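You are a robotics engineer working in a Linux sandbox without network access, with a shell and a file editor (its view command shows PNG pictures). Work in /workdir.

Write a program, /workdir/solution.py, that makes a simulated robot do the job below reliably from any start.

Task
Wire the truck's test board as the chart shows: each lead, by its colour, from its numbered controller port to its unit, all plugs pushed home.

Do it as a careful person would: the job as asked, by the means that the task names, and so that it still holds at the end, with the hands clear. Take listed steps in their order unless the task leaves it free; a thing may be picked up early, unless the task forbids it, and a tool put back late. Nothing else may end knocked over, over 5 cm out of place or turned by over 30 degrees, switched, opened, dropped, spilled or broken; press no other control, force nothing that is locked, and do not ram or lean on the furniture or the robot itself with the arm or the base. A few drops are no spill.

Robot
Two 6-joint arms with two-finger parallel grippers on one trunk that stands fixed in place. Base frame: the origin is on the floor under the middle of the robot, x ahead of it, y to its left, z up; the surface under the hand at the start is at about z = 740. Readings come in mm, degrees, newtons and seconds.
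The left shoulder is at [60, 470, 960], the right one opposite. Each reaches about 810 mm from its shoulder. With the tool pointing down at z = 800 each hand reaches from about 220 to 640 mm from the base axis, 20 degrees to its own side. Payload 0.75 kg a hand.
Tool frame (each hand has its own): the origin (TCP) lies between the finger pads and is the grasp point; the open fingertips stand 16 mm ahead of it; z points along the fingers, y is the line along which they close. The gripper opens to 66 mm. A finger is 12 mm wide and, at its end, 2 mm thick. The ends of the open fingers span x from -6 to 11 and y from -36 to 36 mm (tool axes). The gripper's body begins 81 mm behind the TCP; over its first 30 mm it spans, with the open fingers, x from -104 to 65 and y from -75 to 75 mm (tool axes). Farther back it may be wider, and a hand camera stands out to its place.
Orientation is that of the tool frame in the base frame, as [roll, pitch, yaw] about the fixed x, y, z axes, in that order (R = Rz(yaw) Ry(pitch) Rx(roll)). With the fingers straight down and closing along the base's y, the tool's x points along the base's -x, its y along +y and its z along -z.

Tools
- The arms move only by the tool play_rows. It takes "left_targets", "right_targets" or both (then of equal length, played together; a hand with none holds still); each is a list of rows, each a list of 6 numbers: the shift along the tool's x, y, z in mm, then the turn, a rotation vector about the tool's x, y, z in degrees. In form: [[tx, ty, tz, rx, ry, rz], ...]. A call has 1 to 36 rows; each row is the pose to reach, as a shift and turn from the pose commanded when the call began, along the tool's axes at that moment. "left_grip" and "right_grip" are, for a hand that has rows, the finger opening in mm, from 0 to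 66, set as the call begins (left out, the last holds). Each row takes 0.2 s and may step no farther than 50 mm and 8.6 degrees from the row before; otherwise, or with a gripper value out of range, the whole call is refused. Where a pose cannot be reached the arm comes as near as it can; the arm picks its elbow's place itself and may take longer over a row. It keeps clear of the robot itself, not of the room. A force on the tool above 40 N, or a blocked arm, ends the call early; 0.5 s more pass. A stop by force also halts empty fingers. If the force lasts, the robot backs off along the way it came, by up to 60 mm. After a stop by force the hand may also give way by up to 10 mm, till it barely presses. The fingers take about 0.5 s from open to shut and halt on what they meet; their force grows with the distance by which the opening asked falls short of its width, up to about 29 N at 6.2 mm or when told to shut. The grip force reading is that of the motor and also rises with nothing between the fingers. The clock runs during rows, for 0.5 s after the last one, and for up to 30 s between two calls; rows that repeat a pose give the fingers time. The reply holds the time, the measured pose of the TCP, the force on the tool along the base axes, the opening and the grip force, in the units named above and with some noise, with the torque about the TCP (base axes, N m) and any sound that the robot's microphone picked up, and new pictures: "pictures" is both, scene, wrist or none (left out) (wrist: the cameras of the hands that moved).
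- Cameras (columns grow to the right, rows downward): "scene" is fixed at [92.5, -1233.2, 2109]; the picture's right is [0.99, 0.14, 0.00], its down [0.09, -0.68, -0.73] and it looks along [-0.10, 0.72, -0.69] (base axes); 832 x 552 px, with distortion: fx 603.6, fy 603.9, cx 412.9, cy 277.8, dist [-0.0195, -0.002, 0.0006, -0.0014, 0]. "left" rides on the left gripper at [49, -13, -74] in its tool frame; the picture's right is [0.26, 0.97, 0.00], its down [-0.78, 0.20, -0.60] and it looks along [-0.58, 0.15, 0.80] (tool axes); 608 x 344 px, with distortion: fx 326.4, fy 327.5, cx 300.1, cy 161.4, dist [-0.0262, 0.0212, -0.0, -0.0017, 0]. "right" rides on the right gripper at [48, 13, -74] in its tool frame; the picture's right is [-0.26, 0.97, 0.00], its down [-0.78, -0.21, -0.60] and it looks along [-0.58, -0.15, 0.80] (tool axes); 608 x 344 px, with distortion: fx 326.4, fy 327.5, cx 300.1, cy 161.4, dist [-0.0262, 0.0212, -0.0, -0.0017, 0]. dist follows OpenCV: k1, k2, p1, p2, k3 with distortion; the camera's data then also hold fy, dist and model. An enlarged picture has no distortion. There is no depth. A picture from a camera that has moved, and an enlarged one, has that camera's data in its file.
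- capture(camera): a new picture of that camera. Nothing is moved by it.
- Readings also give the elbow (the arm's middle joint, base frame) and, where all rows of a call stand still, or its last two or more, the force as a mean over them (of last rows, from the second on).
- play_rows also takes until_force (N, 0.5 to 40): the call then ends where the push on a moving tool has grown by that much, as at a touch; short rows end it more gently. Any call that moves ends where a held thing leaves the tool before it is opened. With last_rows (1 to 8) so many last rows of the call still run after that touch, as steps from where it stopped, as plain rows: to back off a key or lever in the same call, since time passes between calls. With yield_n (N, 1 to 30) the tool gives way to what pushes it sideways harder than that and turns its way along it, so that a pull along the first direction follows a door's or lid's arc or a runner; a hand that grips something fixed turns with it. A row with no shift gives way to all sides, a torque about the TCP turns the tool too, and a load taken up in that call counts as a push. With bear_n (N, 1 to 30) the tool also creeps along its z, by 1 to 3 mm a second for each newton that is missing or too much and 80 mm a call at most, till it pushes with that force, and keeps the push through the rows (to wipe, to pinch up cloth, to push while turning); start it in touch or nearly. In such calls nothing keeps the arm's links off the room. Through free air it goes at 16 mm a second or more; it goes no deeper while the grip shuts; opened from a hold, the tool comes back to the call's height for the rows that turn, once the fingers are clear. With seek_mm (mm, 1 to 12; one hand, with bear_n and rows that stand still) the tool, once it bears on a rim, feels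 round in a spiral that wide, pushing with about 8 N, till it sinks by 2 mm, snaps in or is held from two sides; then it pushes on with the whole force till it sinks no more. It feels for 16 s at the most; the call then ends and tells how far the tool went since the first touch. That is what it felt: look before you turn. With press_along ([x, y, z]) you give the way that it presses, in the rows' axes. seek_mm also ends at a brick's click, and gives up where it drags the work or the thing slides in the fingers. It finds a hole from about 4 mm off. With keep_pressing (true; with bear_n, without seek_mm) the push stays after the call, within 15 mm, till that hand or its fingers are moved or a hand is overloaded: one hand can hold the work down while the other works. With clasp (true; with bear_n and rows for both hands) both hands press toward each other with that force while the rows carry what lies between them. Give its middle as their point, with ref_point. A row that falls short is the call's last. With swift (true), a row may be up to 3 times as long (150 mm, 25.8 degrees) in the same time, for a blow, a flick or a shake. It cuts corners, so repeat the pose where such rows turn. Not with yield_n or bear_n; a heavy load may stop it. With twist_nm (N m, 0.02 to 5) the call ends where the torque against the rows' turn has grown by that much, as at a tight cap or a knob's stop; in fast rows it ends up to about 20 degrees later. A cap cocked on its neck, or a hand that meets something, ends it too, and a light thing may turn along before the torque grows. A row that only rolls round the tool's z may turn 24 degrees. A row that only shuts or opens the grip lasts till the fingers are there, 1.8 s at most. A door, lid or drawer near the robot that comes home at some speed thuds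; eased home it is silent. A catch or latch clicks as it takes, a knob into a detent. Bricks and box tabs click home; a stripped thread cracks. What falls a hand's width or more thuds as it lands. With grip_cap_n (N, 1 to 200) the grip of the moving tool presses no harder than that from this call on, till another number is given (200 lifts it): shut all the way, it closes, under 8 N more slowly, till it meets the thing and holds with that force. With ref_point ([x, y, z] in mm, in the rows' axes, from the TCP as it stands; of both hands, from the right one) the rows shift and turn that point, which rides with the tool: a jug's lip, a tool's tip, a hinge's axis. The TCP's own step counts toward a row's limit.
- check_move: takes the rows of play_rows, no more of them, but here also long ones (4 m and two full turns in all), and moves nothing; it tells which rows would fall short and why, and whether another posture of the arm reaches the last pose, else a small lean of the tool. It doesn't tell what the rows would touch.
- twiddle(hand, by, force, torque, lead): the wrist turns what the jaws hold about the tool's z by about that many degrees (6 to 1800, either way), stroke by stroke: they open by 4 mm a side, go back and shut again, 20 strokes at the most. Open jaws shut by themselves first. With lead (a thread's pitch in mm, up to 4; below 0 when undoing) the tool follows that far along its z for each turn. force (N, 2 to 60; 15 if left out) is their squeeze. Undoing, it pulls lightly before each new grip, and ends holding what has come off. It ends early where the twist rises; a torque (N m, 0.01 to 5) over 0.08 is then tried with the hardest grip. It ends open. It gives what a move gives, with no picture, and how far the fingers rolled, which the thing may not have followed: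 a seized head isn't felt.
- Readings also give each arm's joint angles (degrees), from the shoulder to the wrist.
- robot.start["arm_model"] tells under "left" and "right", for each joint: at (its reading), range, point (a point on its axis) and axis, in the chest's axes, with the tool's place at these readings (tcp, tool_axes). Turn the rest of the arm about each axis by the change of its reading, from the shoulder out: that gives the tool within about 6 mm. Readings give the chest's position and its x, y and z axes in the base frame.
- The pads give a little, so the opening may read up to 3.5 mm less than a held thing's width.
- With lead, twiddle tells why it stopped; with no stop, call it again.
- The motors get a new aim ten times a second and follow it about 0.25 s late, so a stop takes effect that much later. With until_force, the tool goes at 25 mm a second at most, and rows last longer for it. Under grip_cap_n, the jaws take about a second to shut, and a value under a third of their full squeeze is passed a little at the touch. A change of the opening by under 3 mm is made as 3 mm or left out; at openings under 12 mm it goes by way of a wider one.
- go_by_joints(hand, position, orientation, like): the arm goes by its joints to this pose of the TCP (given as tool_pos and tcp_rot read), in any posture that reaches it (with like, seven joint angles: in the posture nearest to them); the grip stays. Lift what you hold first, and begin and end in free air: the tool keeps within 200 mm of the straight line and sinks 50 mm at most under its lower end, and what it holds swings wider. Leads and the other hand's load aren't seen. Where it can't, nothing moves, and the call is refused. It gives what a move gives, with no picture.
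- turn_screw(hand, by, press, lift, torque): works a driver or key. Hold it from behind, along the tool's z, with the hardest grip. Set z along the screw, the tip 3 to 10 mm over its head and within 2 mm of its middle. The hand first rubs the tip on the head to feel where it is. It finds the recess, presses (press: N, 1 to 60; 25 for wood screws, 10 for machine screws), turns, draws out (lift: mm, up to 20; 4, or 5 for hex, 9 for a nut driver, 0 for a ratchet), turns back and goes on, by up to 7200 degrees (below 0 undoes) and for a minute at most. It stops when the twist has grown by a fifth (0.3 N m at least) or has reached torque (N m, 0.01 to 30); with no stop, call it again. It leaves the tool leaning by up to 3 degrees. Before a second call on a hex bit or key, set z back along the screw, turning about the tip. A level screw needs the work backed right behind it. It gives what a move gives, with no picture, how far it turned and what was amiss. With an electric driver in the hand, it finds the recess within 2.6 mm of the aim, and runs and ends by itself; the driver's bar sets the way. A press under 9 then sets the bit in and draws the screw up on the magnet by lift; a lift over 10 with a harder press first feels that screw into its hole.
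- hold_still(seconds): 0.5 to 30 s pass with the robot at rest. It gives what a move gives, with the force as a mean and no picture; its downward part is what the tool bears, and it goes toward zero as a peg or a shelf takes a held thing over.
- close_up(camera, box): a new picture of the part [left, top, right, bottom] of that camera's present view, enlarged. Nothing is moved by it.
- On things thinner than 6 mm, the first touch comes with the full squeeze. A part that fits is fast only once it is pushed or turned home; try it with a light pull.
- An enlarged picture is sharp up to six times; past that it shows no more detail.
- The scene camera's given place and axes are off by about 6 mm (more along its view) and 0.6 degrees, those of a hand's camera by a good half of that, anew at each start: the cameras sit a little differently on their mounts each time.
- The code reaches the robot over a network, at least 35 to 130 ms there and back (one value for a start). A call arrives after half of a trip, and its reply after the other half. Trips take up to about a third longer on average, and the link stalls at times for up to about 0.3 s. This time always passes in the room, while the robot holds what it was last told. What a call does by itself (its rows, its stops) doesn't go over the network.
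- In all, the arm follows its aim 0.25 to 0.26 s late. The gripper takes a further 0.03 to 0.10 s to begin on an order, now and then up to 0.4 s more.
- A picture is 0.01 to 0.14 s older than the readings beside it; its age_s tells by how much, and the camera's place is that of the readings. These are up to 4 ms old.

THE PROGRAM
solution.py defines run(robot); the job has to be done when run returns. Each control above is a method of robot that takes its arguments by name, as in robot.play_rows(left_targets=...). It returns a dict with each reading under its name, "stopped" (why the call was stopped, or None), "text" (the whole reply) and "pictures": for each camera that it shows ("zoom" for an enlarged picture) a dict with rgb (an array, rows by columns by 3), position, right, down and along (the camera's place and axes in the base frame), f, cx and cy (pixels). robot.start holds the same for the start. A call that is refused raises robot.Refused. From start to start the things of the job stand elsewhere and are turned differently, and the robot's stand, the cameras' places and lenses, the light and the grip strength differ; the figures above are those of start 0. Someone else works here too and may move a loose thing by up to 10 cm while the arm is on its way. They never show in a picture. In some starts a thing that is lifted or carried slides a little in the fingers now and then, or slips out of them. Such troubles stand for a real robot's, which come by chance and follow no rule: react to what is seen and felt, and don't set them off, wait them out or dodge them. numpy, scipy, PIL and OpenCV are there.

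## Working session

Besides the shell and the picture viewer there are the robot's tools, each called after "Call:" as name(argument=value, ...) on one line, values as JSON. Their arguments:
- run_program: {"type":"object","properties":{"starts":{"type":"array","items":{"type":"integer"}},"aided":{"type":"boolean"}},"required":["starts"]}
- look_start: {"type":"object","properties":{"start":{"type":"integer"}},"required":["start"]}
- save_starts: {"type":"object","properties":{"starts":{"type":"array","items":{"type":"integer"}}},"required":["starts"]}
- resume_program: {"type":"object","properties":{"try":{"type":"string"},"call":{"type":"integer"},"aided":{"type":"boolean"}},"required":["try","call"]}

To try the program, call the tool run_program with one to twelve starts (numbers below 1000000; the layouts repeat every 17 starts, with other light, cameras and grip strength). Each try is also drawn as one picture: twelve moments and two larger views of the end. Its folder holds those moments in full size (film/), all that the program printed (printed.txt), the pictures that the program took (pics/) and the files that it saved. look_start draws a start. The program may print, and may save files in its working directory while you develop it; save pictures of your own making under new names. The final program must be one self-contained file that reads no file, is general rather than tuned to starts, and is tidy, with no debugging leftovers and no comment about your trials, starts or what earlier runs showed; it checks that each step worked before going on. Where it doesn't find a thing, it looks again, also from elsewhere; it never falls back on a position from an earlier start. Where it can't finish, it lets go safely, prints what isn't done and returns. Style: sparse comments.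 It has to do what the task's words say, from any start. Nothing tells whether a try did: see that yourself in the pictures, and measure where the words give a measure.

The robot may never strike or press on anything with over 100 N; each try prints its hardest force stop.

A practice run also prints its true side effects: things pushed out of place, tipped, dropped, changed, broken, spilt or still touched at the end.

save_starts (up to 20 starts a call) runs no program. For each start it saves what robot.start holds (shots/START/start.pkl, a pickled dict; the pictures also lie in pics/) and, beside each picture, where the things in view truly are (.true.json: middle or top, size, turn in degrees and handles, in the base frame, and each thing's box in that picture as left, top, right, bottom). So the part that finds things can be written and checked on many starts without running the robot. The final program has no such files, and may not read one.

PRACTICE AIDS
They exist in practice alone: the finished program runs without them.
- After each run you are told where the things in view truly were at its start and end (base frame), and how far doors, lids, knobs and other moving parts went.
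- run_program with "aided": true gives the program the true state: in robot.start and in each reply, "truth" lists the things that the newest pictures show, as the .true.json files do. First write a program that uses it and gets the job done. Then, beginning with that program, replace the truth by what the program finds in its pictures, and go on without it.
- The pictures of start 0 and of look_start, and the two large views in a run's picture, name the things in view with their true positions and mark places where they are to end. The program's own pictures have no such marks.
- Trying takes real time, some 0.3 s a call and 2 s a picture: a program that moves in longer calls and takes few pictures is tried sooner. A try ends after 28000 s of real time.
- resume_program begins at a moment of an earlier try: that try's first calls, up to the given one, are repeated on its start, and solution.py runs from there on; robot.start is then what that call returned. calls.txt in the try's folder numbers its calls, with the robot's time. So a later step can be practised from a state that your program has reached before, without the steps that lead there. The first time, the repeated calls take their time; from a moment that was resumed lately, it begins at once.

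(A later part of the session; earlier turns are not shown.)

```bash
cd /workdir && sed -n 1,290p p6.py
```

```text
# ---------------------------------------------------------------- choosing the next move

Move = namedtuple('Move', 'cost arm plug style socket spot')
SLANTS = {28: 0, 22: .6, 34: .6, 17: 2.5}  # slant of the fingers to the plug: its cost
OPEN = 26
SLACK_REACH = 270  # how far from its socket the free plug of a lead comes to lie


class Planner(Bench):

    def __init__(self, robot):
        super().__init__(robot)
        self.wiring, self.tried = {}, []

    def open_sockets(self, colour):
        return [socket for socket in self.wiring[colour] if socket not in self.seated]

    def clutter(self, plug):
        """0 where a plug lies clear, 1 where another lead crosses it, 2 where one runs along it."""
        grade = 0
        for colour, points in self.cables.items():
            x, y, _ = place(inv(plug.pose), points).T
            near = (np.abs(x) < 12) & (np.abs(y) < OPEN / 2 + 4)
            if colour != plug.colour and near.sum() > 1:
                grade = max(grade, 1 + (np.ptp(x[near]) > 14))
        return grade

    def grasp_pose(self, arm, plug, hold):
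        """The tool pose for a grasp, raised a little where the board is in the way; None if it won't do."""
        for rise in (0, 2, 4, 6) if self.perched(plug) else (0,):
            tool = shifted(plug.pose @ inv(hold), rise * UP)
            q = arm.inverse(tool)
            if arm.strain(q) < np.inf:
                spheres = arm.spheres(q, OPEN)
                if self.board_room(spheres) > 1.5 and stand_room(spheres) > 0:
                    return tool
        return None

    def grasp_cost(self, arm, plug, hold):
        tool = self.grasp_pose(arm, plug, hold)
        if tool is None:
            return np.inf
        q = arm.inverse(tool)
        spheres = arm.spheres(q, OPEN)
        cost = arm.strain(q) + arm.strain(arm.inverse(shifted(tool, 100 * UP)))
        cost += tool[2, 3] - (plug.pose @ inv(hold))[2, 3]
        for other in self.loose:
            if other.colour != plug.colour:
                local = place(inv(other.pose), spheres[:, :3])
                apart = box_distance(local, [((-19, -6, -6), (21, 6, 6))]) - spheres[:, 3]
                cost += 6 * (apart.min() < 2)
        return cost + 2 * max(0, 1 - self.board_room(spheres) / 20) + (0, 2, 8)[self.clutter(plug)]

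    def insertion(self, arm, socket, hold):
        """The cost and azimuth of the best way for an arm to push a plug into a socket."""
        options = [(np.inf, 0)]
        for azimuth in range(-48, 49, 12):
            home = self.board @ upright(socket, azimuth)
            q = arm.inverse(home @ inv(hold))
            cost = arm.strain(q) + arm.strain(arm.inverse(self.lead_in(home) @ inv(hold)))
            if cost < np.inf:
                spheres = arm.spheres(q, 20)
                room = self.board_room(spheres[spheres[:, 2] > home[2, 3] - 2])
                if room > 3 and self.board_room(spheres) > 0:
                    options.append((cost + abs(azimuth + 10 * arm.side) / 40, azimuth))
        return min(options)

    @staticmethod
    def lead_in(home):
        return home @ frame((-38, 0, 65))

    def trailing(self, plug, socket):
        """Where a lead's free plug will lie once its other plug is in a socket."""
        anchor = self.on_board(*SOCKETS[socket])
        away = (plug.pose[:3, 3] - anchor)[:2]
        spot = anchor[:2] + away * min(norm(away) + 40, SLACK_REACH) / norm(away)
        swing = -np.sign(away[1]) * np.clip((norm(away) - 340) / 4, -25, 0)
        return plug._replace(pose=flat(*spot, self.level + 6, heading(away) + swing))

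    def repeats(self, arm, plug, style):
        """A cost for grasps that were tried at this place before."""
        return sum(2 + 2 * (move.arm is arm) + 2 * (move.style == style)
                   for move in self.tried if coincide(move.plug, plug))

    def direct_moves(self, plug, insertions, sockets):
        for arm, (slant, cost), socket in itertools.product(self.arms, SLANTS.items(), sockets):
            if (arm, slant, socket) not in insertions:
                insertions[arm, slant, socket] = self.insertion(arm, socket, held(slant))[0]
            cost += insertions[arm, slant, socket] + self.repeats(arm, plug, (slant,))
            if cost < np.inf:
                cost += self.grasp_cost(arm, plug, held(slant))
            if cost < np.inf:
                yield Move(cost, arm, plug, (slant,), socket, None)

    def resting_places(self, plug, insertions):
        """Places on the table within the lead's reach from which a plug can be plugged in, by cost."""
        sockets = self.open_sockets(plug.colour)
        anchors = [self.on_board(*SOCKETS[s]) for s in self.wiring[plug.colour] if s not in sockets]
        anchors += [mate.pose[:3, 3] for mate in self.loose if mate.colour == plug.colour and mate is not plug]
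        anchor = anchors[0] if anchors else place(plug.pose, (-SLACK_REACH, 0, 0))
        places = []
        for azimuth in range(0, 360, 10):
            spot = flat(*anchor[:2], self.level + 6, azimuth) @ frame((SLACK_REACH, 0, 0))
            x, y, _ = place(inv(self.board), spot[:3, 3])
            if spot[0, 3] > 255 and x < -115 and -330 < spot[1, 3] < 240:
                onward = self.direct_moves(plug._replace(pose=spot), insertions, sockets)
                cost = min((move.cost for move in onward), default=np.inf)
                places.append((cost + norm((spot - plug.pose)[:3, 3]) / 150, spot))
        return sorted((item for item in places if item[0] < np.inf), key=lambda item: item[0])

    def detours(self, plug, insertions):
        """Moves that lay a plug down where it can be taken better."""
        places = [(cost, spot) for cost, spot in self.resting_places(plug, insertions)
                  if norm((spot - plug.pose)[:3, 3]) > 30]
        styles = itertools.product((28, 14, 0, -14, -28), (0, -25, 25), (0, 180))
        for style, arm in itertools.product(styles, self.arms):
            taking = self.grasp_cost(arm, plug, held(*style)) + self.repeats(arm, plug, style)
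            taking += abs(style[0] - 14) / 20 + abs(style[1]) / 8 + style[2] / 30
            for cost, spot in places * bool(taking < np.inf):
                cost += 8 + taking + self.grasp_cost(arm, plug._replace(pose=spot), held(*style))
                if cost < np.inf:
                    yield Move(cost - 20 * self.perched(plug), arm, plug, style, None, spot)

    def sequel(self, move, insertions):
        """The cost of what a lead's first move leaves to be done with its other plug."""
        rest = [socket for socket in self.open_sockets(move.plug.colour) if socket != move.socket]
        for mate in self.loose:
            if mate.colour == move.plug.colour and mate is not move.plug and len(rest) == 1:
                mate = mate if self.perched(mate) else self.trailing(mate, move.socket)
                x, y, _ = place(inv(self.board), mate.pose[:3, 3])
                cramped = np.clip((x + 135) / 10, 0, 12) + max(0, abs(y) - 270) / 20
                return min([12] + [m.cost for m in self.direct_moves(mate, insertions, rest)]) + cramped
        return 15

    def turn_cost(self, colour):
        """A begun lead comes first, then leads that lie on top, and short spans before long ones."""
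        if self.lacks(colour) == 1:
            return -40
        buried = sum(self.crossings.count((upper, colour)) > self.crossings.count((colour, upper))
                     for upper in self.wiring if self.lacks(upper))
        port, unit = self.wiring[colour]
        return 20 * buried + norm(SOCKETS[port] - SOCKETS[unit]) / 30

    def plan(self):
        """The possible moves, best first."""
        insertions, options = {}, []
        for plug in self.loose:
            sockets = [] if self.perched(plug) else self.open_sockets(plug.colour)
            moves = list(self.direct_moves(plug, insertions, sockets))
            if min((move.cost for move in moves), default=np.inf) > 14:
                moves += self.detours(plug, insertions)
            sequels = {}
            for move in moves:
                if move.socket not in sequels:
                    sequels[move.socket] = self.sequel(move, insertions) + self.turn_cost(plug.colour)
                options.append(move._replace(cost=move.cost + sequels[move.socket]))
        return sorted(options, key=lambda move: move.cost)

    def next_move(self, side):
        """Looks at the leads, ever more widely, till there is something to do. None if there isn't."""
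        wanted = {colour: self.lacks(colour) for colour in self.wiring}
        begun = {colour: 1 for colour in wanted if wanted[colour] == 1}
        for counts in (begun or wanted, wanted, dict.fromkeys(wanted, np.inf)):
            self.survey(counts, side)
            moves = self.plan()
            if moves:
                return moves[0]
            side = -side
        return None


# ---------------------------------------------------------------- taking and carrying a plug

class Handler(Planner):

    def close_look(self, arm, plug):
        """The plug's pose from the hand's camera above it, or None if it isn't there."""
        view = arm.view(plug.pose[:3, 3], 1.6)
        found = [other for other in self.plugs_in(view, plug.colour) if norm((other.pose - plug.pose)[:3, 3]) < 30]
        if not found:
            self.missed.append(plug)
            return None
        self.cables = {colour: cable_points(view, colour, self.level, self.hidden()) for colour in LEAD_COLOURS}
        plug = max(found, key=lambda other: other.score)
        spread = (5, 5, 5, 15, 10, 8) if self.perched(plug) else (3, 3, 1.5, 1, 3, 5)
        return plug._replace(pose=levelled(fit_plug(view, plug.colour, plug.pose, spread, 1, (6, 4, 3)).pose))

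    def in_hand(self, arm, colour, expected):
        """The pose of the held plug in the tool frame, or None if it isn't seen in the fingers."""
        if not arm.holding:
            return None
        view = arm.view(place(arm.pose, expected[:3, 3]), 1.8)
        view.blockers = [place(view.tool, finger(-arm.side, arm.gap))]
        fits = [view.fit(plug_shape(colour), lambda x: view.tool @ expected @ frame((along, 0, 0)) @ nudge(x),
                         (4, .7, 1.5, 1, 3, 1), 1, (12, 7, 4, 3), search=24) for along in (0, -7, 7)]
        best = max(fits, key=lambda fit: fit.count)
        return inv(view.tool) @ best.pose if best.support > .5 else None

    @staticmethod
    def well_held(grip, hold):
        if grip is None:
            return False
        along, _, across, _, slant, _ = difference(hold, grip)
        return abs(along) < 7 and abs(across) < 6.5 and abs(slant) < 14

    def pinches(self, arm, colour, grip):
        """Lifts the held plug. True if another lead stays as near to the camera as the plug."""
        riding = True
        for height in (30, 35):
            arm.lift(height, pace=16)
            view = arm.view(place(arm.pose, grip[:3, 3]), 1.8)
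            depth = view.depth(place(view.tool, grip[:3, 3]))
            hidden = self.hidden() + [place(view.tool @ grip, BODY)]
            riding &= np.array([opened(cable_mask(view, other, hidden, depth), 3.2 * view.f / depth)
                                for other in LEAD_COLOURS if other != colour])
        return riding.sum() * (depth / view.f) ** 2 > 35

    def rise(self, arm):
        """Lifts the hand into free air."""
        pose = arm.pose
        for inward in (0, .1, .25):
            shift = (arm.shoulder - pose[:3, 3]) * inward
            shift[2] = max(0, self.level + 190 - pose[2, 3])
            if arm.move(shifted(pose, shift)):
                return

    def approach(self, arm, plug, hold):
        """Brings the open fingers over a plug. Gives the plug as seen from there, or None."""
        self.park(self.other(arm))
        tool = self.grasp_pose(arm, plug, hold)
        above = [arm.inverse(shifted(tool, UP * (self.level + height - tool[2, 3]))) for height in (185, 150, 115)]
        if not any(self.travel(arm, q, 66) for q in above if arm.strain(q) < np.inf):
            return None
        for height, gap in ((60, 44), (28, OPEN + 6)):
            tool = plug.pose @ inv(hold)
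            ahead = tool[:3, 0] * (1, 1, 0) * max(0, .45 - tool[2, 0])
            if not arm.move(shifted(tool, height * (UP + ahead)), gap):
                return None
            plug = self.close_look(arm, plug)
            if plug is None or self.grasp_pose(arm, plug, hold) is None:
                return None
        return plug

    def take(self, arm, plug, hold, exact):
        """Picks a plug up. Gives its pose in the tool frame, or None with the hand in free air."""
        plug = self.approach(arm, plug, hold)
        if plug:
            tool = self.grasp_pose(arm, plug, hold)
            crowded = self.clutter(plug) > 0 or self.perched(plug)
            arm.move(shifted(tool, 12 * UP), OPEN, pace=8)
            for rise in (2, 4, 5.5) if self.clutter(plug) else (0,):
                arm.move(shifted(tool, rise * UP), pace=5, learn=False)
                arm.grip(0)
                grasped, grip = arm.pose, None
                if arm.gap > 3:
                    arm.lift(15)
                    grip = inv(grasped) @ plug.pose
                    if exact:
                        grip = self.in_hand(arm, plug.colour, hold @ frame((0, 0, tool[2, 3] - grasped[2, 3])))
                        grip = grip if self.well_held(grip, hold) else None
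                    if grip is not None and not (crowded and self.pinches(arm, plug.colour, grip)):
                        return grip
                    arm.move(grasped, pace=8, learn=False)
                arm.grip(OPEN)
                if grip is None:
                    break
                arm.lift(8)
        self.rise(arm)
        return None

    def carry(self, arm, pose):
        """Lifts a held plug and swings it to a tool pose. True if it arrived."""
        def room(path):
            return min(min(self.board_room(spheres), (spheres[:, 2] - spheres[:, 3]).min() - self.level - 8, 12)
                       for spheres in (arm.spheres(q, 12) for q in path[1:]))

        arm.lift(self.level + 95 - arm.pose[2, 3], pace=22)
        path = max((arm.swing(arm.q, arm.inverse(pose), rise) for rise in (15, 45, 80, 120)), key=room)
        return room(path) > 5 and arm.follow(path, pace=18)

    def lay_down(self, arm, spots, hold):
        """Puts a held plug on the first of some places that the hand gets to, and clears the hand."""
        self.park(self.other(arm))
        for spot in spots:
            tool = self.grasp_pose(arm, Plug(None, spot, 1), hold)
            if arm.gap > 3 and tool is not None and self.carry(arm, shifted(tool, 60 * UP)):
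                arm.move(shifted(tool, 3 * UP), pace=12, learn=False)
                break
        arm.grip(OPEN)
        self.rise(arm)
```

```bash
cd /workdir && sed -n 290,570p p6.py; cat mk.py; cat an.sh; cat lg.sh; ls; ls runs 2>/dev/null | tail -30
```

```text
        self.rise(arm)


# ---------------------------------------------------------------- plugging in

HOME = .9  # the most that a plug which is home seems to stand proud
MOST_MOVES = 24


class Job(Handler):

    def __init__(self, robot):
        super().__init__(robot)
        self.holders = {}  # socket: the arm that pushed its plug, and that plug's pose in the tool frame

    def watch(self, holder, socket, azimuth):
        """Brings the other hand's camera to a clear side view of a socket."""
        arm, target = self.other(holder), self.on_board(*SOCKETS[socket] + 10 * UP)
        spheres = holder.spheres(holder.q, 12)
        spheres = spheres[norm(spheres[:, :3] - target, axis=1) > 45]

        def blocked(q):
            ray = np.linspace(target, (arm.forward(q) @ arm.mount)[:3, 3], 30)[2:]
            past = (norm(ray[:, None] - spheres[:, :3], axis=2) - spheres[:, 3]).min()
            past = min(past, self.board_room(np.c_[ray, np.zeros(len(ray))]))
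            return max(0, 16 - past) / 2

        return self.face(arm, target, azimuth, 10, 340, blocked)

    def side_view(self, arm, socket, colour, plug_pose):
        """An enlarged picture of a plug at a socket, its camera's pose set by the board in it."""
        target, other = self.on_board(*SOCKETS[socket] + 12 * UP), self.other(arm)
        view = arm.view(target, min(5, norm(target - (arm.pose @ arm.mount)[:3, 3]) / 115))
        own, fingers = view.blockers, other.fingers()
        view.blockers = own + fingers + [place(other.pose, PALM), place(plug_pose, BODY)]
        fit = fit_board(view, self.board, .6, self.free_sockets(), search=36)
        if fit.support < (.28 if fit.count > 50 else .35):
            return None
        view.blockers = own
        view.displace(self.board @ inv(fit.pose))
        view.blockers.append(min(fingers, key=lambda points: norm(points.mean(0) - view.eye)))
        view.veil = self.other_leads(view, colour)
        return view

    def sight_plug(self, holder, colour, grip, socket, spread):
        """The held plug's pose in the tool frame by the other hand's picture, or None.

        The spread tells how far off it may be, along the base's axes.
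        """
        tool = holder.pose
        view = self.side_view(self.other(holder), socket, colour, tool @ grip)
        if view is None:
            return None
        fit = fit_plug(view, colour, tool @ grip, (*spread, 1, 4, .1), 1, (7, 5, 3, 3), search=30)
        return inv(tool) @ fit.pose if fit.support > .45 and fit.count > 20 else None

    def seat_gap(self, arm, plug, socket):
        """How far a plug stands above home, from an arm's camera; None if it isn't seen there."""
        home = self.board @ plug.pose
        view = self.side_view(arm, socket, plug.colour, home)
        if view is None:
            return None
        fits = [fit_plug(view, plug.colour, shifted(home, gap * UP), (.4, .4, 3, 15, 2, 2), 1, (8, 5, 3, 3))
                for gap in (0, 3, 6, 9)]
        best = max(fits, key=lambda fit: fit.count)
        return best.pose[2, 3] - home[2, 3] if best.support > .5 else None

    @staticmethod
    def touch_down(arm, pose):
        """Lowers the pin till it stands on something. Gives how far below a tool pose that is."""
        arm.move(shifted(pose, 5 * UP), pace=5)
        for _ in range(4):
            before = arm.pose
            arm.press([shifted(pose, (before[2, 3] - pose[2, 3] - 2) * UP)], 4)
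            if before[2, 3] - arm.pose[2, 3] < 1.5:
                break
        return pose[2, 3] - arm.pose[2, 3]

    @staticmethod
    def enters(arm, rim):
        """Lowers the pin from the tool pose at which it would touch the rim. True if it sinks in."""
        for height in (12, 6, 2.5, 2, 1.5):
            if height > 2 or norm((arm.pose - rim)[:2, 3]) > .8:
                arm.move(shifted(rim, height * UP), pace=max(2, height / 2.5))
        arm.move(shifted(rim, -1.3 * UP), pace=2, learn=False)
        for force in (3.5, 7):
            arm.press([shifted(arm.pose, -UP)], force)
        return arm.holding and rim[2, 3] - arm.pose[2, 3] > 2

    @staticmethod
    def push(arm, grip):
        """Pushes ever harder, rocking the plug about its pin. True if it snaps in."""
        start = arm.pose
        pin = frame(place(start @ grip, (16, 0, 0)))
        cone = [3.5 * turn((0, 0, azimuth))[0] for azimuth in range(0, 361, 30)] + [np.zeros(3)]
        snapped = False
        for force in (10, 14, 14, 18, 21, 24, 27):
            level = frame((0, 0, arm.pose[2, 3] - start[2, 3] - 1))
            leans = cone if force > 10 else cone[-1:]
            reply = arm.press([level @ pin @ frame(rotation=turn(lean)) @ inv(pin) @ start for lean in leans], force)
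            snapped = any(sound in reply['text'] for sound in ('snap', 'click'))
            if snapped or reply['stopped'] or arm.pose[2, 3] < start[2, 3] - 9:
                break
        if snapped and not reply['stopped']:
            arm.press([shifted(start, (arm.pose[2, 3] - start[2, 3] - 1) * UP)], force + 4)
        arm.press([arm.pose], 1)
        return snapped

    def drive_home(self, arm, plug, grip, socket):
        """Pushes an entered plug home, gripping it anew if the fingers slide. True if it stays in."""
        start, home = arm.pose, self.board @ plug.pose
        for _ in range(3):
            if self.push(arm, grip):
                return True
            gap = self.seat_gap(self.other(arm), plug, socket)
            if gap is None or gap > 4.5:
                return False
            if gap < .8:
                break
            arm.grip(18)
            arm.move(shifted(start, (home[2, 3] + gap + 1 - (start @ grip)[2, 3]) * UP), pace=3)
            arm.grip(0)
        return True

    def plug_in(self, arm, plug, grip, socket):
        """Takes a held plug from the lead-in to home. Gives its pose in the tool frame, or None.

        The pin first touches down beside the socket: that gives its height, and with the
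        height known the side view gives its place. After repeated misses the aim is varied.
        """
        rim = shifted(self.board @ plug.pose, 10 * UP)
        arm.move(shifted(rim, 14 * UP) @ inv(grip), pace=12)
        for angle, guesses in ((75, (0, 0, 2.5)), (55, (0, 0, -2.5)), (105, (0, 2.5, 5))):
            self.watch(arm, socket, heading(-rim[:3, 2]) + angle * arm.side)
            seen = self.sight_plug(arm, plug.colour, grip, socket, (2.5, 2.5, 1))
            if not arm.holding:
                break
            if seen is None:
                before = self.board
                self.track_board(self.other(arm).view())
                if self.board is not before:
                    break
                continue
            grip = seen
            sunk = self.touch_down(arm, shifted(rim, -9 * self.board[:3, 0]) @ inv(grip))
            grip = inv(arm.pose) @ shifted(arm.pose @ grip, sunk * UP)
            for ahead in guesses:
                seen = self.sight_plug(arm, plug.colour, grip, socket, (2.5, 2.5, .2))
                arm.relax()
                arm.lift(14)
                if seen is None or not arm.holding:
                    break
                grip = seen @ frame((0, 0, -ahead))
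                if self.enters(arm, rim @ inv(grip)):
                    if self.drive_home(arm, plug, grip, socket):
                        return grip
                    break
            arm.relax()
            arm.lift((rim @ inv(grip))[2, 3] + 14 - arm.pose[2, 3])
            grip = self.in_hand(arm, plug.colour, grip)
            if not self.well_held(grip, held(28)):
                break
        return None

    @staticmethod
    def way_out(tool, home):
        """Tool poses by which the open fingers draw back from a standing plug."""
        return [shifted(tool, home[:3, 2] * back + up * UP) for back, up in ((12, 4), (60, 26), (100, 56))]

    def let_go(self, arm, home):
        arm.grip(22)
        for pose, pace in zip(self.way_out(arm.pose, home), (6, 14, 18)):
            arm.move(pose, pace=pace)

    def press_again(self, socket, gap):
        """Takes hold of a plug that stands proud and pushes it once more."""
        plug, (arm, grip) = self.seated[socket], self.holders[socket]
        home = self.board @ plug.pose
        tool = shifted(home, gap * UP) @ inv(grip)
        way = self.way_out(tool, home)[::-1]
        self.park(self.other(arm))
        if self.travel(arm, arm.inverse(shifted(way[0], 90 * UP)), 22):
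            if all(arm.move(pose, pace=pace) for pose, pace in zip(way + [tool], (18, 14, 10, 4))):
                arm.grip(0)
                if arm.holding and gap > 2:
                    self.push(arm, grip)
                elif arm.holding:
                    for force in (12, 20, 1):
                        arm.press([shifted(arm.pose, -UP * (force > 1))], force)
            self.let_go(arm, home)
            self.rise(arm)

    def inspect(self, socket):
        """How far a plug stands above home: the least of some views, or None if none shows it."""
        arm, gaps = self.arms[int(SOCKETS[socket][1] < 0)], []
        self.park(self.other(arm))
        for azimuth in (-50, 0, -90, 40):
            if self.face(arm, self.on_board(*SOCKETS[socket]), azimuth * arm.side, 20, 300):
                gaps += [self.seat_gap(arm, self.seated[socket], socket)]
                gaps = [gap for gap in gaps if gap is not None]
                if gaps and (gaps[-1] < HOME or len(gaps) == 2):
                    break
        return min(gaps, default=None)

    def confirm(self, socket):
        """Checks a plug by sight and pushes it again if need be. One that isn't there counts as loose."""
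        for chances in (2, 1, 0):
            gap = self.inspect(socket)
            if gap is None:
                del self.seated[socket]
            if gap is None or gap < HOME or not chances:
                return gap is not None and gap < HOME
            self.press_again(socket, gap)

    def perform(self, move):
        """Takes a plug to its socket and pushes it home, or else lays it on the table."""
        arm, colour, socket, hold = move.arm, move.plug.colour, move.socket, held(*move.style)
        self.tried.append(move)
        grip = self.take(arm, move.plug, hold, exact=socket is not None)
        if grip is None:
            return
        if socket is not None:
            cost, azimuth = min(self.insertion(arm, socket, grip), self.insertion(arm, socket, hold))
            plug = Plug(colour, upright(socket, azimuth), 1)
            home = self.board @ plug.pose
            if cost < np.inf and self.carry(arm, self.lead_in(home) @ inv(grip)):
                seen = self.in_hand(arm, colour, grip)
                grip = grip if seen is None else seen
                grip = self.plug_in(arm, plug, grip, socket) if arm.holding and self.well_held(grip, hold) else None
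                if grip is not None:
                    self.let_go(arm, home)
                    self.seated[socket], self.holders[socket] = plug, (arm, grip)
                    gap = self.seat_gap(self.other(arm), plug, socket)
                    self.park(self.other(arm))
                    self.rise(arm)
                    if gap is None or gap > HOME:
                        self.confirm(socket)
                    return
        spots = [move.spot] if socket is None else []
        self.lay_down(arm, spots + [spot for _, spot in self.resting_places(move.plug, {})] + [move.plug.pose], hold)

    def wire(self):
        """Plugs in all leads. Gives the sockets that aren't done."""
        side, doubtful = 1, []
        for _ in range(MOST_MOVES):
            if not self.free_sockets():
                doubtful = [socket for socket in sorted(SOCKETS, key=lambda s: SOCKETS[s][1]) if not self.confirm(socket)]
            move = self.next_move(side) if self.free_sockets() else None
            if move is None:
                break
            self.perform(move)
            side = move.arm.side
        return [socket for socket in SOCKETS if socket in doubtful or socket not in self.seated]

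    def work(self):
        """Does the job. Gives what isn't done."""
        if not any(self.calibrate() for _ in range(3)):
            return ['the test board was not found, so no lead is plugged in']
        self.wiring = self.read_chart()
        if not self.wiring:
            return ['the chart could not be read, so no lead is plugged in']
        undone = self.wire()
        return [f'the {colour} lead is not home in ' + (f'port {socket}' if socket == ends[0] else f'the {socket} unit')
                for colour, ends in self.wiring.items() for socket in ends if socket in undone]


def run(robot):
    job = Job(robot)
    for failure in job.work():
        print('Not done:', failure)
    for arm in job.arms:
        job.park(arm)
import sys
parts=[open(f'/workdir/p{i}.py').read() for i in range(1,7) if __import__('os').path.exists(f'/workdir/p{i}.py')]
src=''.join(parts).rstrip()+'\n'
open('/workdir/sol.py','w').write(src)
if len(sys.argv)>1:
    extra=''.join('\n\n'+open('/workdir/'+f).read() for f in sys.argv[1:] if f!='final')
    open('/workdir/solution.py','w').write(src+extra)
#!/bin/bash
# anomalies of a batch: an.sh NNN
for d in runs/$1_start*; do
echo "== $d moves $(grep -c ' plan ' $d/log.txt) snaps $(grep -c 'heard: snap' $d/log.txt) misses $(grep -c 'enters False' $d/log.txt) push $(grep ' push ' $d/log.txt | awk '{printf "%s%s ", substr($4,1,1), $5}') gaps $(grep ' inspect ' $d/log.txt | awk '{printf "%.1f ", $5}')"
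grep -E "take False|SHORT|plug_in False|STOP|REFUSED|FAILED|Error|carry False|in_hand none|pinches True|press_again|close_look None|sight_plug none|seat_gap None|array|heard: [^s]|calibrate False|read_chart None" $d/log.txt | cut -c1-${W:-110}
done
#!/bin/bash
# brief log: lg.sh RUN [extra regex]
d=$(ls -d runs/$1* | head -1)
grep -E "plan|take|enter|push|seat_gap|lay_down|resting|STOP|REFUSED|FAILED|heard|Error|calibrate|carry False|watch False|in_hand none|inspect|press_home${2:+|$2}" $d/log.txt | cut -c1-${W:-150}
an.sh
ba0.py
ba1.py
cal.py
cases.pkl
dev.py
dev2.py
dev3.py
e1.py
e2.py
e3.py
e4.py
e5.py
e6.py
grid.py
lg.sh
lib0.py
lib1.py
log.txt
mk.py
off.py
old
p1.py
p2.py
p3.py
p4.py
p5.py
p6.py
pics
plot.py
runs
shots
sol.py
solution.py
start0
t.py
t1.py
t2.py
v
vw.py
025_start25
025_start26
025_start27
026_start25
027_start28
027_start29
027_start30
027_start31
027_start32
027_start33
027_start34
027_start35
027_start36
027_start37
028_start22
028_start29
028_start34
028_start37
029_start29
029_start38
029_start39
029_start40
029_start41
029_start42
029_start43
029_start44
029_start45
029_start46
029_start47
029_start48
```

```bash
cd /workdir && cat dev.py dev2.py off.py vw.py e4.py; mkdir -p old/v29 && cp p?.py old/v29/
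```

```text
import pickle, time, traceback, os
np.set_printoptions(precision=2, suppress=True, linewidth=170)
LOG = open('log.txt', 'w')
VIEWS = []
def log(*a):
    print(*a, file=LOG, flush=True)
_view = Arm.view
def view_(self, *a, **k):
    v = _view(self, *a, **k)
    v.n = len(VIEWS)
    VIEWS.append(dict(arm=self.name, rgb=v.rgb, f=v.f, centre=v.centre, pose=v.pose, tool=v.tool, blockers=v.blockers, q=self.q, offsets=self.offsets, mount=self.mount, gap=self.gap, truth=self.link.truth, call=self.link.n, board=BENCH[0].board, seated={k:tuple(p) for k,p in BENCH[0].seated.items()}))
    return v
Arm.view = view_
BENCH = [None]
_fit = View.fit
def fit_(self, solids, where, sigma, step, *a, **k):
    f = _fit(self, solids, where, sigma, step, *a, **k)
    if solids[0].colour != 'moved': VIEWS[self.n].setdefault('draw', []).append(([tuple(s) for s in solids], VIEWS[self.n]['pose'] @ inv(self.pose) @ f.pose, step, f.support, f.count, f.x))
    return f
View.fit = fit_
STATES = {}
def plain(x):
    if isinstance(x, Arm): return ('ARM', x.name)
    if isinstance(x, tuple) and hasattr(x, '_fields'): return ('NT', type(x).__name__, [plain(y) for y in x])
    if isinstance(x, (list, tuple)): return type(x)(plain(y) for y in x)
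    if isinstance(x, dict): return {k: plain(y) for k, y in x.items()}
    return x
def unplain(x, job):
    if isinstance(x, tuple) and x and isinstance(x[0], str) and x[0] == 'ARM': return job.arms[x[1] == 'right']
    if isinstance(x, tuple) and x and isinstance(x[0], str) and x[0] == 'NT': return globals()[x[1]](*[unplain(y, job) for y in x[2]])
    if isinstance(x, (list, tuple)): return type(x)(unplain(y, job) for y in x)
    if isinstance(x, dict): return {k: unplain(y, job) for k, y in x.items()}
    return x
def snapshot():
    b = BENCH[0]
    return (plain({k: v for k, v in b.__dict__.items() if k not in ('link', 'arms')}), [dict(offsets=a.offsets, mount=a.mount, lag=a.lag.copy(), command=a.command) for a in b.arms])
def restore(robot, folder, n):
    robot.start['pictures'] = pickle.load(open(f"/workdir/shots/{int(folder.split('start')[1]) % 17}/start.pkl", 'rb'))['pictures']
    job = Job(robot)
    top, arms = pickle.load(open('/workdir/runs/' + folder + '/states.pkl', 'rb'))[n]
    job.__dict__.update(unplain(top, job)); job.link.n = n
    for a, d in zip(job.arms, arms): a.__dict__.update(d)
    return job
_call = Link.call
Link.n = 0; Link.truth = None
def call_(self, tool, **k):
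    STATES[self.n] = snapshot()
    self.n += 1
    r = _call(self, tool, **k)
    if r.get('stopped') == 'refused': log('REFUSED', self.n, tool, r['text'])
    if r.get('truth'): self.truth = r['truth']
    if r.get('stopped'): log('STOPPED', self.n, r['stopped'])
    for l in r.get('text', '').split('\n'):
        if 'heard' in l: log('  call', self.n, l)
        if 'out of reach' in l: log('SHORT', self.n, l)
    return r
Link.call = call_
def spy(owner, name, show):
    f = owner[name] if isinstance(owner, dict) else getattr(owner, name)
    def g(*a, **k):
        r = f(*a, **k)
        s = show(r, *a, **k)
        if s is not None: log(f'[{BENCH[0].link.n} v{len(VIEWS)-1}]', name, *s)
        return r
    if isinstance(owner, dict): owner[name] = g
    else: setattr(owner, name, g)
def fs(f): return ('none',) if f is None else (f.x, round(f.support, 2), f.count)
def ps(p): return f'{p.colour}({p.pose[0,3]:.0f},{p.pose[1,3]:.0f},{p.pose[2,3]:.0f} {heading(p.pose[:,0]):.0f} s{p.score:.2f})'
G = globals()
spy(G, 'fit_fingers', lambda r, *a: fs(r))
spy(G, 'find_board', lambda r, *a, **k: fs(r))
spy(G, 'find_plugs', lambda r, *a, **k: [ps(p) for p in r] or None)
spy(G, 'read_chart', lambda r, *a, **k: [r])
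spy(Bench, 'adjust', lambda r, s, *a: [round(r, 2), s.board[:3, 3], round(heading(s.board[:, 0]), 1)])
spy(Bench, 'calibrate', lambda r, s: [r] + [x for a in s.arms for x in (a.offsets, difference(a.given_mount, a.mount))])
spy(Bench, 'face', lambda r, s, arm, *a, **k: None if r else ['FAILED', arm.name, *a])
spy(Bench, 'survey', lambda r, s, *w: [ps(p) for p in s.loose] + [s.crossings])
_init = Bench.__init__
def init_(self, robot):
    BENCH[0] = self; _init(self, robot)
Bench.__init__ = init_
def dump():
    for v in VIEWS: v['rgb'] = cv2.imencode('.png', v['rgb'], [cv2.IMWRITE_PNG_COMPRESSION, 1])[1]
    pickle.dump(VIEWS, open('views.pkl', 'wb')); pickle.dump(STATES, open('states.pkl', 'wb'))
_adjust = Bench.adjust
def adjust_(self, sightings, fingers):
    pickle.dump(([(s.arm.name, s.read, s.camera, s.whiten) for s in sightings], {a.name: (f.x, f.covariance) for a, f in fingers.items()}), open('sight.pkl', 'wb'))
    return _adjust(self, sightings, fingers)
Bench.adjust = adjust_
def gs(g): return ['none'] if g is None else [g[:3, 3], 'slant', round(heading(g[::2, 0]), 1)]
def true_plug(s, colour, near):
    T = [t for t in (s.link.truth or []) if t['name'] == colour + ' plug']
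    if not T: return ''
    t = min(T, key=lambda t: norm(np.array(t['centre']) - near)); return f"true {t['centre']} tilt {t['tilt']}"
def last(s):
    d = VIEWS[-1].get('draw', [])
    return ' '.join(f'{x[3]:.2f}/{x[4]}' for x in d[-5:])
def sspy(name, show):
    spy(Job, name, show); setattr(Job, name, staticmethod(getattr(Job, name)))
spy(Job, 'plan', lambda r, s: [f'{m.cost:.1f} {m.arm.name[0]} {ps(m.plug)} {m.style} ->{m.socket if m.spot is None else (m.spot[:2, 3].round(), round(heading(m.spot[:, 0])))};' for m in r[:1]] + [len(r)])
spy(Job, 'close_look', lambda r, s, a, p: [r and ps(r), last(s), true_plug(s, p.colour, p.pose[:3, 3])])
spy(Job, 'in_hand', lambda r, s, a, c, e: gs(r) + ['gap', a.gap, last(s)])
spy(Job, 'take', lambda r, s, a, p, h, **k: [r is not None])
spy(Job, 'carry', lambda r, s, a, p: [r, a.q.round(), a.gap])
spy(Job, 'watch', lambda r, s, a, *k: [r, s.other(a).q.round()])
spy(Job, 'sight_plug', lambda r, s, a, c, g, k, *h, **kw: ['none', last(s)] if r is None else ['d', (a.pose @ r - a.pose @ g)[:3, 3].round(1), round(difference(g, r)[4], 1), 'tip', (place(inv(s.board) @ a.pose @ r, (21, 0, 0)) - SOCKETS[k]).round(1), last(s), true_plug(s, c, a.pose[:3, 3])])
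spy(Job, 'seat_gap', lambda r, s, a, p, k, *b: [r and round(r, 1), last(s), true_plug(s, p.colour, place(s.board, SOCKETS[k]))])
spy(Job, 'lay_down', lambda r, *a: [])
spy(Job, 'plug_in', lambda r, *a: [r is not None])
spy(Job, 'pinches', lambda r, *a: [r])
spy(Job, 'inspect', lambda r, s, k: [k, r])
spy(Job, 'press_again', lambda r, s, *a: a)
sspy('touch_down', lambda r, a, p: [round(r, 1)])
sspy('enters', lambda r, a, p: [r, (a.pose - p)[:3, 3].round(1)])
FORCE = [0]
sspy('push', lambda r, *a: [r, FORCE[0]])
def pr(r, a, p, f):
    FORCE[0] = f if f > 1 else FORCE[0]; return [f, 'err', (a.pose - p[-1])[:3, 3], 'F', r.get(a.name + '_mean force'), a.gap]
spy(Arm, 'press', pr)
spy(Arm, 'move', lambda r, a, p, *k, **kw: [r, a.name[0], p[:3, 3].round(), 'err', (a.pose - p)[:3, 3].round(1)])
spy(Arm, 'grip', lambda r, a, g: [g, a.gap, a.reading('grasp_force')])
_run = run
T0 = time.time()
def run(robot):
    try:
        _run(robot)
    except Exception:
        traceback.print_exc(file=LOG); print('crash')
    finally:
        dump(); LOG.flush()
        print(len(BENCH[0].seated), 'seated', f'{time.time() - T0:.0f}s cpu {time.process_time():.0f}s')
import pickle,types,time,io,sys
src=open('sol.py').read()+'\n'+open('dev.py').read().replace("open('log.txt', 'w')","sys.stdout")+'\n'+open('dev2.py').read()
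exec(src)
class R: pass
def setq(job,arm,q,gap=None):
    r=job.link.readings=dict(job.link.readings)
    read=q-arm.offsets; p=arm.forward(read)
    r[arm.name+'_joint angles']=np.insert(read,2,0).tolist(); r[arm.name+'_tool_pos']=p[:3,3].tolist()
    r[arm.name+'_tcp_rot']=[heading((p[2,2],p[2,1])),-np.degrees(np.arcsin(p[2,0])),heading(p[:2,0])]
    if gap is not None: r[arm.name+'_finger_gap']=gap
def offline(folder,n):
    start=int(folder.split('start')[1])%17
    r=R(); r.start=pickle.load(open(f'shots/{start}/start.pkl','rb')); r.Refused=Exception
    top,arms=pickle.load(open(f'runs/{folder}/states.pkl','rb'))[n]
    job=Job(r); job.__dict__.update(unplain(top,job))
    for a,d in zip(job.arms,arms):
        a.__dict__.update(d); setq(job,a,a.command+a.offsets+a.lags(a.command+a.offsets).mean(0))
    return job
def loadviews(folder):
    return pickle.load(open(f'runs/{folder}/views.pkl','rb'))
def mkview(d):
    p=d['pose']
    v=View(dict(rgb=cv2.imdecode(d['rgb'],1),f=d['f'],cx=d['centre'][0],cy=d['centre'][1],position=p[:3,3],right=p[:3,0],down=p[:3,1],along=p[:3,2]))
    v.blockers=d['blockers']; v.tool=d['tool']; v.n=len(VIEWS); VIEWS.append(dict(pose=v.pose)); return v
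from sol import *
import pickle, sys, glob
np.set_printoptions(precision=2, suppress=True, linewidth=170)
def folder(r):
    return r if '/' in r else sorted(glob.glob(f'/workdir/runs/{r}*'))[0]
def load(r): return pickle.load(open(folder(r)+'/views.pkl','rb'))
def mkview(d):
    rgb=cv2.imdecode(d['rgb'],1)
    v=View(dict(rgb=rgb,f=d['f'],cx=d['centre'][0],cy=d['centre'][1],position=d['pose'][:3,3],right=d['pose'][:3,0],down=d['pose'][:3,1],along=d['pose'][:3,2]))
    v.blockers=d['blockers']; v.tool=d['tool']; return v
def draw(v,im,solids,pose,step,col=(0,255,255)):
    P,N,C=v.outline(solids,pose,step)
    for u in v.pixel(place(pose,P)): cv2.circle(im,(int(u[0]*4),int(u[1]*4)),4,col,-1,cv2.LINE_AA,2)
def sheet(ims,cols,w,out='v/a.png'):
    ims=[cv2.resize(im,(w,int(w*344/608)),interpolation=cv2.INTER_AREA) for im in ims]
    while len(ims)%cols: ims.append(ims[0]*0)
    cv2.imwrite('/workdir/'+out,np.vstack([np.hstack(ims[i:i+cols]) for i in range(0,len(ims),cols)]))
def label(im,t):
    im=np.ascontiguousarray(im[::-1,::-1]); cv2.putText(im,t,(4,24),0,.8,(0,255,255),2); return im
if __name__=='__main__':
    V=load(sys.argv[1]); cols,w=int(sys.argv[2]),int(sys.argv[3]); ks=[]
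    for a in sys.argv[4:]:
        ks+=list(range(int(a.split('-')[0]),int(a.split('-')[-1])+1))
    ims=[]
    for k in ks:
        if k>=len(V): break
        d=V[k]; v=mkview(d); im=np.ascontiguousarray(v.rgb[...,::-1])
        D=d.get('draw',[]); B=[x for x in D if len(x[0])>3]; P=[x for x in D if len(x[0])<=3]
        if d['f']>400 and P: P=[P[-1]] if len(P)!=3 else [max(P,key=lambda x:x[4])]
        for solids,pose,step,*_ in sorted(B,key=lambda x:-x[4])[:1]+P: draw(v,im,[Solid(*s) for s in solids],pose,step,(0,255,255) if len(solids)>3 else (0,255,0))
        ims.append(label(im,f"{k} {d['arm'][0]}"))
    sheet(ims,cols,w)
def _run(robot):
    job = restore(robot, '022_start5', 474); job.tried = []
    for a in job.arms: a.anchor(); job.rise(a)
    print(job.wire())
    for a in job.arms: job.park(a)
```

```bash
cd /workdir && W=170 ./an.sh 029
```

```text
== runs/029_start29 moves 9 snaps 8 misses 0 push T18 T14 T14 T18 T18 T18 T18 T18  gaps -0.3 0.3 0.2 0.3 0.7 0.6 -0.4 0.5 
[461 v136] take False
== runs/029_start38 moves 8 snaps 8 misses 0 push T18 T18 T18 T18 T14 T18 T18 T18  gaps -0.2 0.3 -0.2 -0.2 0.1 0.2 -0.1 0.1 
[54 v24] read_chart None
[62 v26] read_chart None
== runs/029_start39 moves 17 snaps 8 misses 0 push T18 T18 T18 T18 T18 T18 T18 T18  gaps 0.4 0.4 0.5 0.0 0.4 0.3 -0.1 0.7 
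[223 v68] plan -15.0 l red(395,129,744 124 s0.84) (0, 0, 0) ->(array([286., -20.]), 160); 118
[438 v115] plan -10.1 r yellow(474,-95,745 -168 s0.79) (-28, 0, 0) ->(array([289., -96.]), -160); 27
[442 v116] take False
[447 v118] plan -4.0 r yellow(474,-95,745 -168 s0.79) (-28, 0, 0) ->(array([289., -96.]), -160); 27
[479 v126] take False
[494 v130] take False
[509 v134] take False
[524 v138] take False
[526 v139] plan -4.4 l yellow(364,-69,744 173 s0.88) (-28, 0, 0) ->(array([289.,  88.]), 160); 167
[566 v148] sight_plug none 0.84/73 0.14/5
SHORT 587 right hand out of reach, approached as far as the arm can: row 10 (row 10: joint 2 at its end (1 is at the shoulder); short by 3.0 mm and 2.0 degrees)
== runs/029_start40 moves 8 snaps 8 misses 0 push T18 T18 T18 T18 T18 T18 T18 T18  gaps 0.4 0.4 -0.2 0.2 -0.2 0.1 -0.1 0.5 
== runs/029_start41 moves 8 snaps 8 misses 0 push T18 T18 T18 T18 T18 T18 T18 T18  gaps -0.2 0.1 0.1 -0.0 0.1 -0.1 -0.2 0.4 
== runs/029_start42 moves 9 snaps 8 misses 1 push T18 T14 T18 T18 T18 T18 T18 T18  gaps 0.4 -0.2 -0.1 -0.1 0.4 0.0 -0.3 0.3 
[54 v24] read_chart None
[62 v26] read_chart None
[383 v102] plan 26.9 r yellow(264,-178,746 -86 s0.54) (0, 0, 0) ->(array([ 285., -102.]), -80); 60
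== runs/029_start43 moves 12 snaps 8 misses 0 push T18 T18 T18 T18 T18 T18 T18 T18  gaps 0.2 0.1 0.4 -0.1 0.9 0.6 0.0 0.5 
[58 v25] read_chart None
[62 v26] read_chart None
[66 v27] read_chart None
[356 v102] pinches True
[367 v105] pinches True
[378 v108] pinches True
[382 v108] take False
[401 v115] pinches True
[412 v118] pinches True
[422 v119] take False
[441 v126] pinches True
[452 v129] pinches True
[463 v132] pinches True
[467 v132] take False
[486 v139] pinches True
[497 v142] pinches True
[507 v143] take False
== runs/029_start44 moves 12 snaps 8 misses 0 push T18 T18 T18 T18 T18 T18 T18 T18  gaps 0.7 -0.1 1.4 0.7 0.2 0.8 0.9 0.2 -0.3 
[195 v65] pinches True
[440 v118] take False
[446 v120] take False
[452 v122] take False
[454 v123] plan -3.5 l orange(447,168,744 134 s0.73) (0, 0, 0) ->(array([385., 210.]), 130); 118
[539 v138] press_again 4 1.4441450341889777
== runs/029_start45 moves 8 snaps 8 misses 0 push T14 T18 T18 T18 T18 T18 T18 T18  gaps 0.4 -0.6 0.2 0.0 -0.2 0.3 0.7 0.4 
[54 v24] read_chart None
[58 v25] read_chart None
[62 v26] read_chart None
[70 v28] read_chart None
[74 v29] read_chart None
[78 v30] read_chart None
[82 v31] read_chart None
== runs/029_start46 moves 11 snaps 8 misses 2 push T18 T18 T18 F21 T18 T18 T18 T18 T18  gaps 0.7 -0.2 0.2 0.8 0.4 0.2 0.2 0.5 1.4 1.3 1.3 
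[288 v80] seat_gap None 0.75/61 0.31/23 0.14/10 0.20/15 0.18/14 
[298 v83] sight_plug none 0.83/68 0.43/42
[407 v110] pinches True
[418 v113] pinches True
[428 v114] take False
[444 v120] pinches True
[454 v121] take False
[470 v127] pinches True
[481 v130] pinches True
[492 v133] pinches True
[497 v133] take False
[660 v166] press_again blue 1.373017361374309
[675 v168] press_again blue 1.346187377122078
== runs/029_start47 moves 16 snaps 6 misses 0 push T18 T18 T18 T18 T18 T18  gaps 
[284 v87] pinches True
[295 v90] pinches True
[305 v91] take False
[465 v128] plan 34.1 r orange(261,-37,744 -84 s0.63) (-14, 0, 0) ->(array([276.,  38.]), -80); 58
[493 v134] plan 34.5 r orange(277,33,744 -60 s0.52) (-14, 0, 0) ->(array([281.,  77.]), -80); 48
[521 v140] plan 35.4 r orange(281,66,744 -59 s0.53) (-28, 0, 0) ->(array([282., 107.]), -80); 54
[549 v146] plan 35.8 l orange(285,98,744 -58 s0.54) (14, 25, 0) ->(array([282., 136.]), -80); 50
[552 v147] close_look None  
[553 v147] take False
[559 v149] plan 38.3 r orange(285,98,744 -57 s0.54) (-28, 0, 0) ->(array([281., 136.]), -80); 50
[587 v155] plan 35.3 l orange(284,126,744 -57 s0.53) (14, 25, 0) ->(array([280., 163.]), -80); 48
== runs/029_start48 moves 8 snaps 8 misses 0 push T18 T14 T18 T18 T18 T18 T18 T18  gaps 0.7 0.7 -0.2 0.2 0.5 0.1 0.0 -0.3 1.6 0.2 
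[54 v24] read_chart None
[62 v26] read_chart None
[501 v130] press_again blue 1.575623753344189
```

```bash
cd /workdir && grep -n "" runs/029_start46/log.txt | awk -F: '$1>0' | sed -n '/\[25[0-9] /,/\[33[0-9] /p' | cut -c1-200 | head -90
```

```text
279:[250 v76] move True l [510. 202. 811.] err [-0.8 -1.8 -0.4]
280:[251 v76] press 4 err [-2.71  0.13 -5.  ] F [-0.32, -0.13, 5.83] 10.8
281:[252 v76] press 4 err [-2.49  0.06  1.79] F [-8.16, 3.91, 15.5] 10.8
282:[252 v76] touch_down 2.6
283:[253 v77] sight_plug d [-2.8 -3.5 -0.1] -0.8 tip [-14.7  -3.2  -0.1] 0.72/63 0.72/39 
284:[255 v77] move True l [508. 201. 817.] err [-0.6  0.2 -1.6]
285:[256 v77] move True l [522. 205. 815.] err [-0.9 -0.6 -1.6]
286:[257 v77] move True l [522. 205. 809.] err [-0.1  0.4 -0.6]
287:[258 v77] move True l [522. 205. 806.] err [ 0.7  0.1 -1. ]
288:[259 v77] move True l [522. 205. 802.] err [ 0.6 -0.3  0.8]
289:[260 v77] press 3.5 err [0.12 0.12 0.81] F [-4.35, 1.81, 12.51] 10.8
290:[261 v77] press 7 err [-0.18  0.12  1.  ] F [0.72, -0.49, 11.82] 10.8
291:[261 v77] enters False [ 0.6 -0.  -0.7]
292:[262 v78] sight_plug d [ 0.1  0.2 -0. ] 0.8 tip [ 1.1 -0.1 -0.7] 0.70/58 0.78/42 
293:[264 v78] move True l [522. 205. 816.] err [ 0.6 -0.2 -1.6]
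294:[265 v78] move True l [522. 205. 815.] err [0.  0.7 0.3]
295:[266 v78] move True l [522. 205. 809.] err [-0.3  0.7 -1.2]
296:[267 v78] move True l [522. 205. 806.] err [-1.  -1.2  0.1]
297:[268 v78] move True l [522. 205. 805.] err [-0.6 -1.  -0.1]
298:[269 v78] move True l [522. 205. 805.] err [ 0.2 -0.7  0. ]
299:[270 v78] move True l [522. 205. 802.] err [-0.4 -1.3  0.7]
300:[271 v78] press 3.5 err [0.   0.02 0.89] F [-1.5, 1.13, 10.06] 10.8
301:[272 v78] press 7 err [-0.1   0.11  0.9 ] F [-0.93, 1.47, 13.18] 10.8
302:[272 v78] enters False [-0.5 -1.2 -0.8]
303:[273 v79] sight_plug d [ 0.  -0.2 -0. ] -0.5 tip [-0.5 -1.5 -0.7] 0.71/59 0.75/39 
304:[275 v79] move True l [521. 204. 816.] err [-0.1  0.5 -0.6]
305:[276 v79] move True l [519. 206. 815.] err [1.3 0.6 2.1]
306:[277 v79] move True l [519. 206. 809.] err [ 0.9 -0.   1. ]
307:[278 v79] move True l [519. 206. 806.] err [0.1 0.1 0.9]
308:[279 v79] move True l [519. 206. 802.] err [-0.5 -0.2  0.1]
309:[280 v79] press 3.5 err [-0.21  0.2   0.1 ] F [4.77, -2.06, 5.72] 10.8
310:[281 v79] press 7 err [-0.3  -0.09  0.5 ] F [6.92, -3.2, 8.48] 10.8
311:[281 v79] enters True [-1.  -0.1 -2.6]
312:[282 v79] press 10 err [0.01 0.02 0.7 ] F [7.66, -3.63, 11.59] 10.8
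313:[283 v79] press 14 err [-1.63  0.39 -1.  ] F [3.43, -2.12, 16.42] 10.8
314:[284 v79] press 14 err [-1.23  0.41  0.1 ] F [-0.46, -0.75, 18.87] 10.8
315:[285 v79] press 18 err [-1.53  0.72 -1.7 ] F [1.71, -1.3, 20.55] 10.8
316:[286 v79] press 21 err [-1.85  0.44 -2.5 ] F [4.59, -3.56, 21.02] 10.8
317:[287 v79] press 1 err [ 0.01  0.01 -0.2 ] F [-1.99, -1.35, 8.36] 10.8
318:[287 v79] push False 21
319:[288 v80] seat_gap None 0.75/61 0.31/23 0.14/10 0.20/15 0.18/14 
320:[290 v80] move True l [516. 206. 817.] err [ -9.9   0.6 -23.4]
321:[291 v80] move True l [516. 206. 817.] err [ -9.3   0.9 -23.6]
322:[292 v81] in_hand [-0.77  1.12 13.69] slant 23.3 gap 10.8 0.83/86 0.80/83 0.27/23
323:[293 v81] watch True [58. 43. 53.  0. 64. -1.]
324:[294 v82] sight_plug d [ 2.6 -2.7 -1.4] 5.3 tip [-2.5 -0.3 -4.1] 0.83/68 0.68/58 
325:[295 v82] move True l [505. 207. 806.] err [1.7 1.5 1. ]
326:[296 v82] press 4 err [-2.03  4.42 -6.19] F [1.09, -0.4, 1.25] 10.8
327:[297 v82] press 4 err [-2.02  4.18  1.08] F [-6.32, 5.54, 13.13] 10.8
328:[297 v82] touch_down 3.1
329:[298 v83] sight_plug none 0.83/68 0.43/42
330:[300 v83] move True l [503. 210. 812.] err [ 0.7 -0.2  0.6]
331:[302 v84] in_hand [-0.57  0.99 13.31] slant 28.6 gap 10.8 0.87/82 0.29/30 0.87/83
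332:[303 v84] watch True [ 46.  36.  61.  11.  66. -36.]
333:[304 v85] sight_plug d [13.1 -0.2 -0.8] 1.1 tip [ 1.2  5.5 13.6] 0.67/65 0.59/63 
334:[305 v85] move True l [495. 204. 806.] err [ 0.4 -0.2 -0.3]
335:[306 v85] press 4 err [-3.    1.14 -5.3 ] F [1.73, -0.94, 3.32] 10.8
336:[307 v85] press 4 err [-1.94  0.51  1.79] F [-5.83, 2.87, 13.13] 10.8
337:[307 v85] touch_down 2.8
338:[308 v86] sight_plug d [-1.  -3.3 -0.1] 2.0 tip [-11.2  -2.9   0. ] 0.62/47 0.61/66 
339:[310 v86] move True l [493. 204. 812.] err [0.1 2.2 0.2]
340:[311 v86] move True l [505. 207. 811.] err [0.1 0.7 0. ]
341:[312 v86] move True l [505. 207. 805.] err [1.  0.8 2.2]
342:[313 v86] move True l [505. 207. 801.] err [-0.4 -1.6  0.9]
343:[314 v86] move True l [505. 207. 801.] err [0.4 0.6 0.8]
344:[315 v86] move True l [505. 207. 797.] err [ 0.  -0.2  0.4]
345:[316 v86] press 3.5 err [-0.81  0.32 -0.3 ] F [0.58, -0.06, 8.23] 10.8
346:[317 v86] press 7 err [0.02 0.02 0.51] F [2.34, -1.26, 10.65] 10.8
347:[317 v86] enters True [-0.7  0.1 -2.7]
348:[318 v86] press 10 err [ 0.1 -0.1  0.6] F [4.98, -2.41, 11.7] 10.8
349:[319 v86] press 14 err [-1.23 -0.01 -2.3 ] F [3.44, -1.26, 15.57] 10.8
350:  call 320 heard: snap
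351:[320 v86] press 14 err [-1.12  0.14 -1.71] F [4.95, -3.4, 14.47] 10.8
352:[321 v86] press 18 err [-1.    0.17  0.8 ] F [-0.91, 0.11, 24.9] 10.8
353:[322 v86] press 1 err [-0.2  -0.09  0.1 ] F [0.92, -1.5, 9.17] 10.8
354:[322 v86] push True 18
355:[322 v86] plug_in True
356:[323 v86] grip 22 21.9 0.1
357:[324 v86] move True l [491. 210. 794.] err [0.6 0.1 0.5]
358:[325 v86] move True l [444. 219. 816.] err [ 1.  -0.3 -0.3]
359:[326 v86] move True l [405. 227. 846.] err [ 0.5 -0.4  0.7]
360:[327 v87] seat_gap 1.1 0.62/56 0.88/98 0.87/96 0.88/97 0.42/45 
361:[330 v87] move True l [404. 227. 928.] err [-0.2 -1.7  1. ]
```

```bash
cd /workdir && python vw.py 029_start46 3 640 76-87
```

```text
(no output)
```

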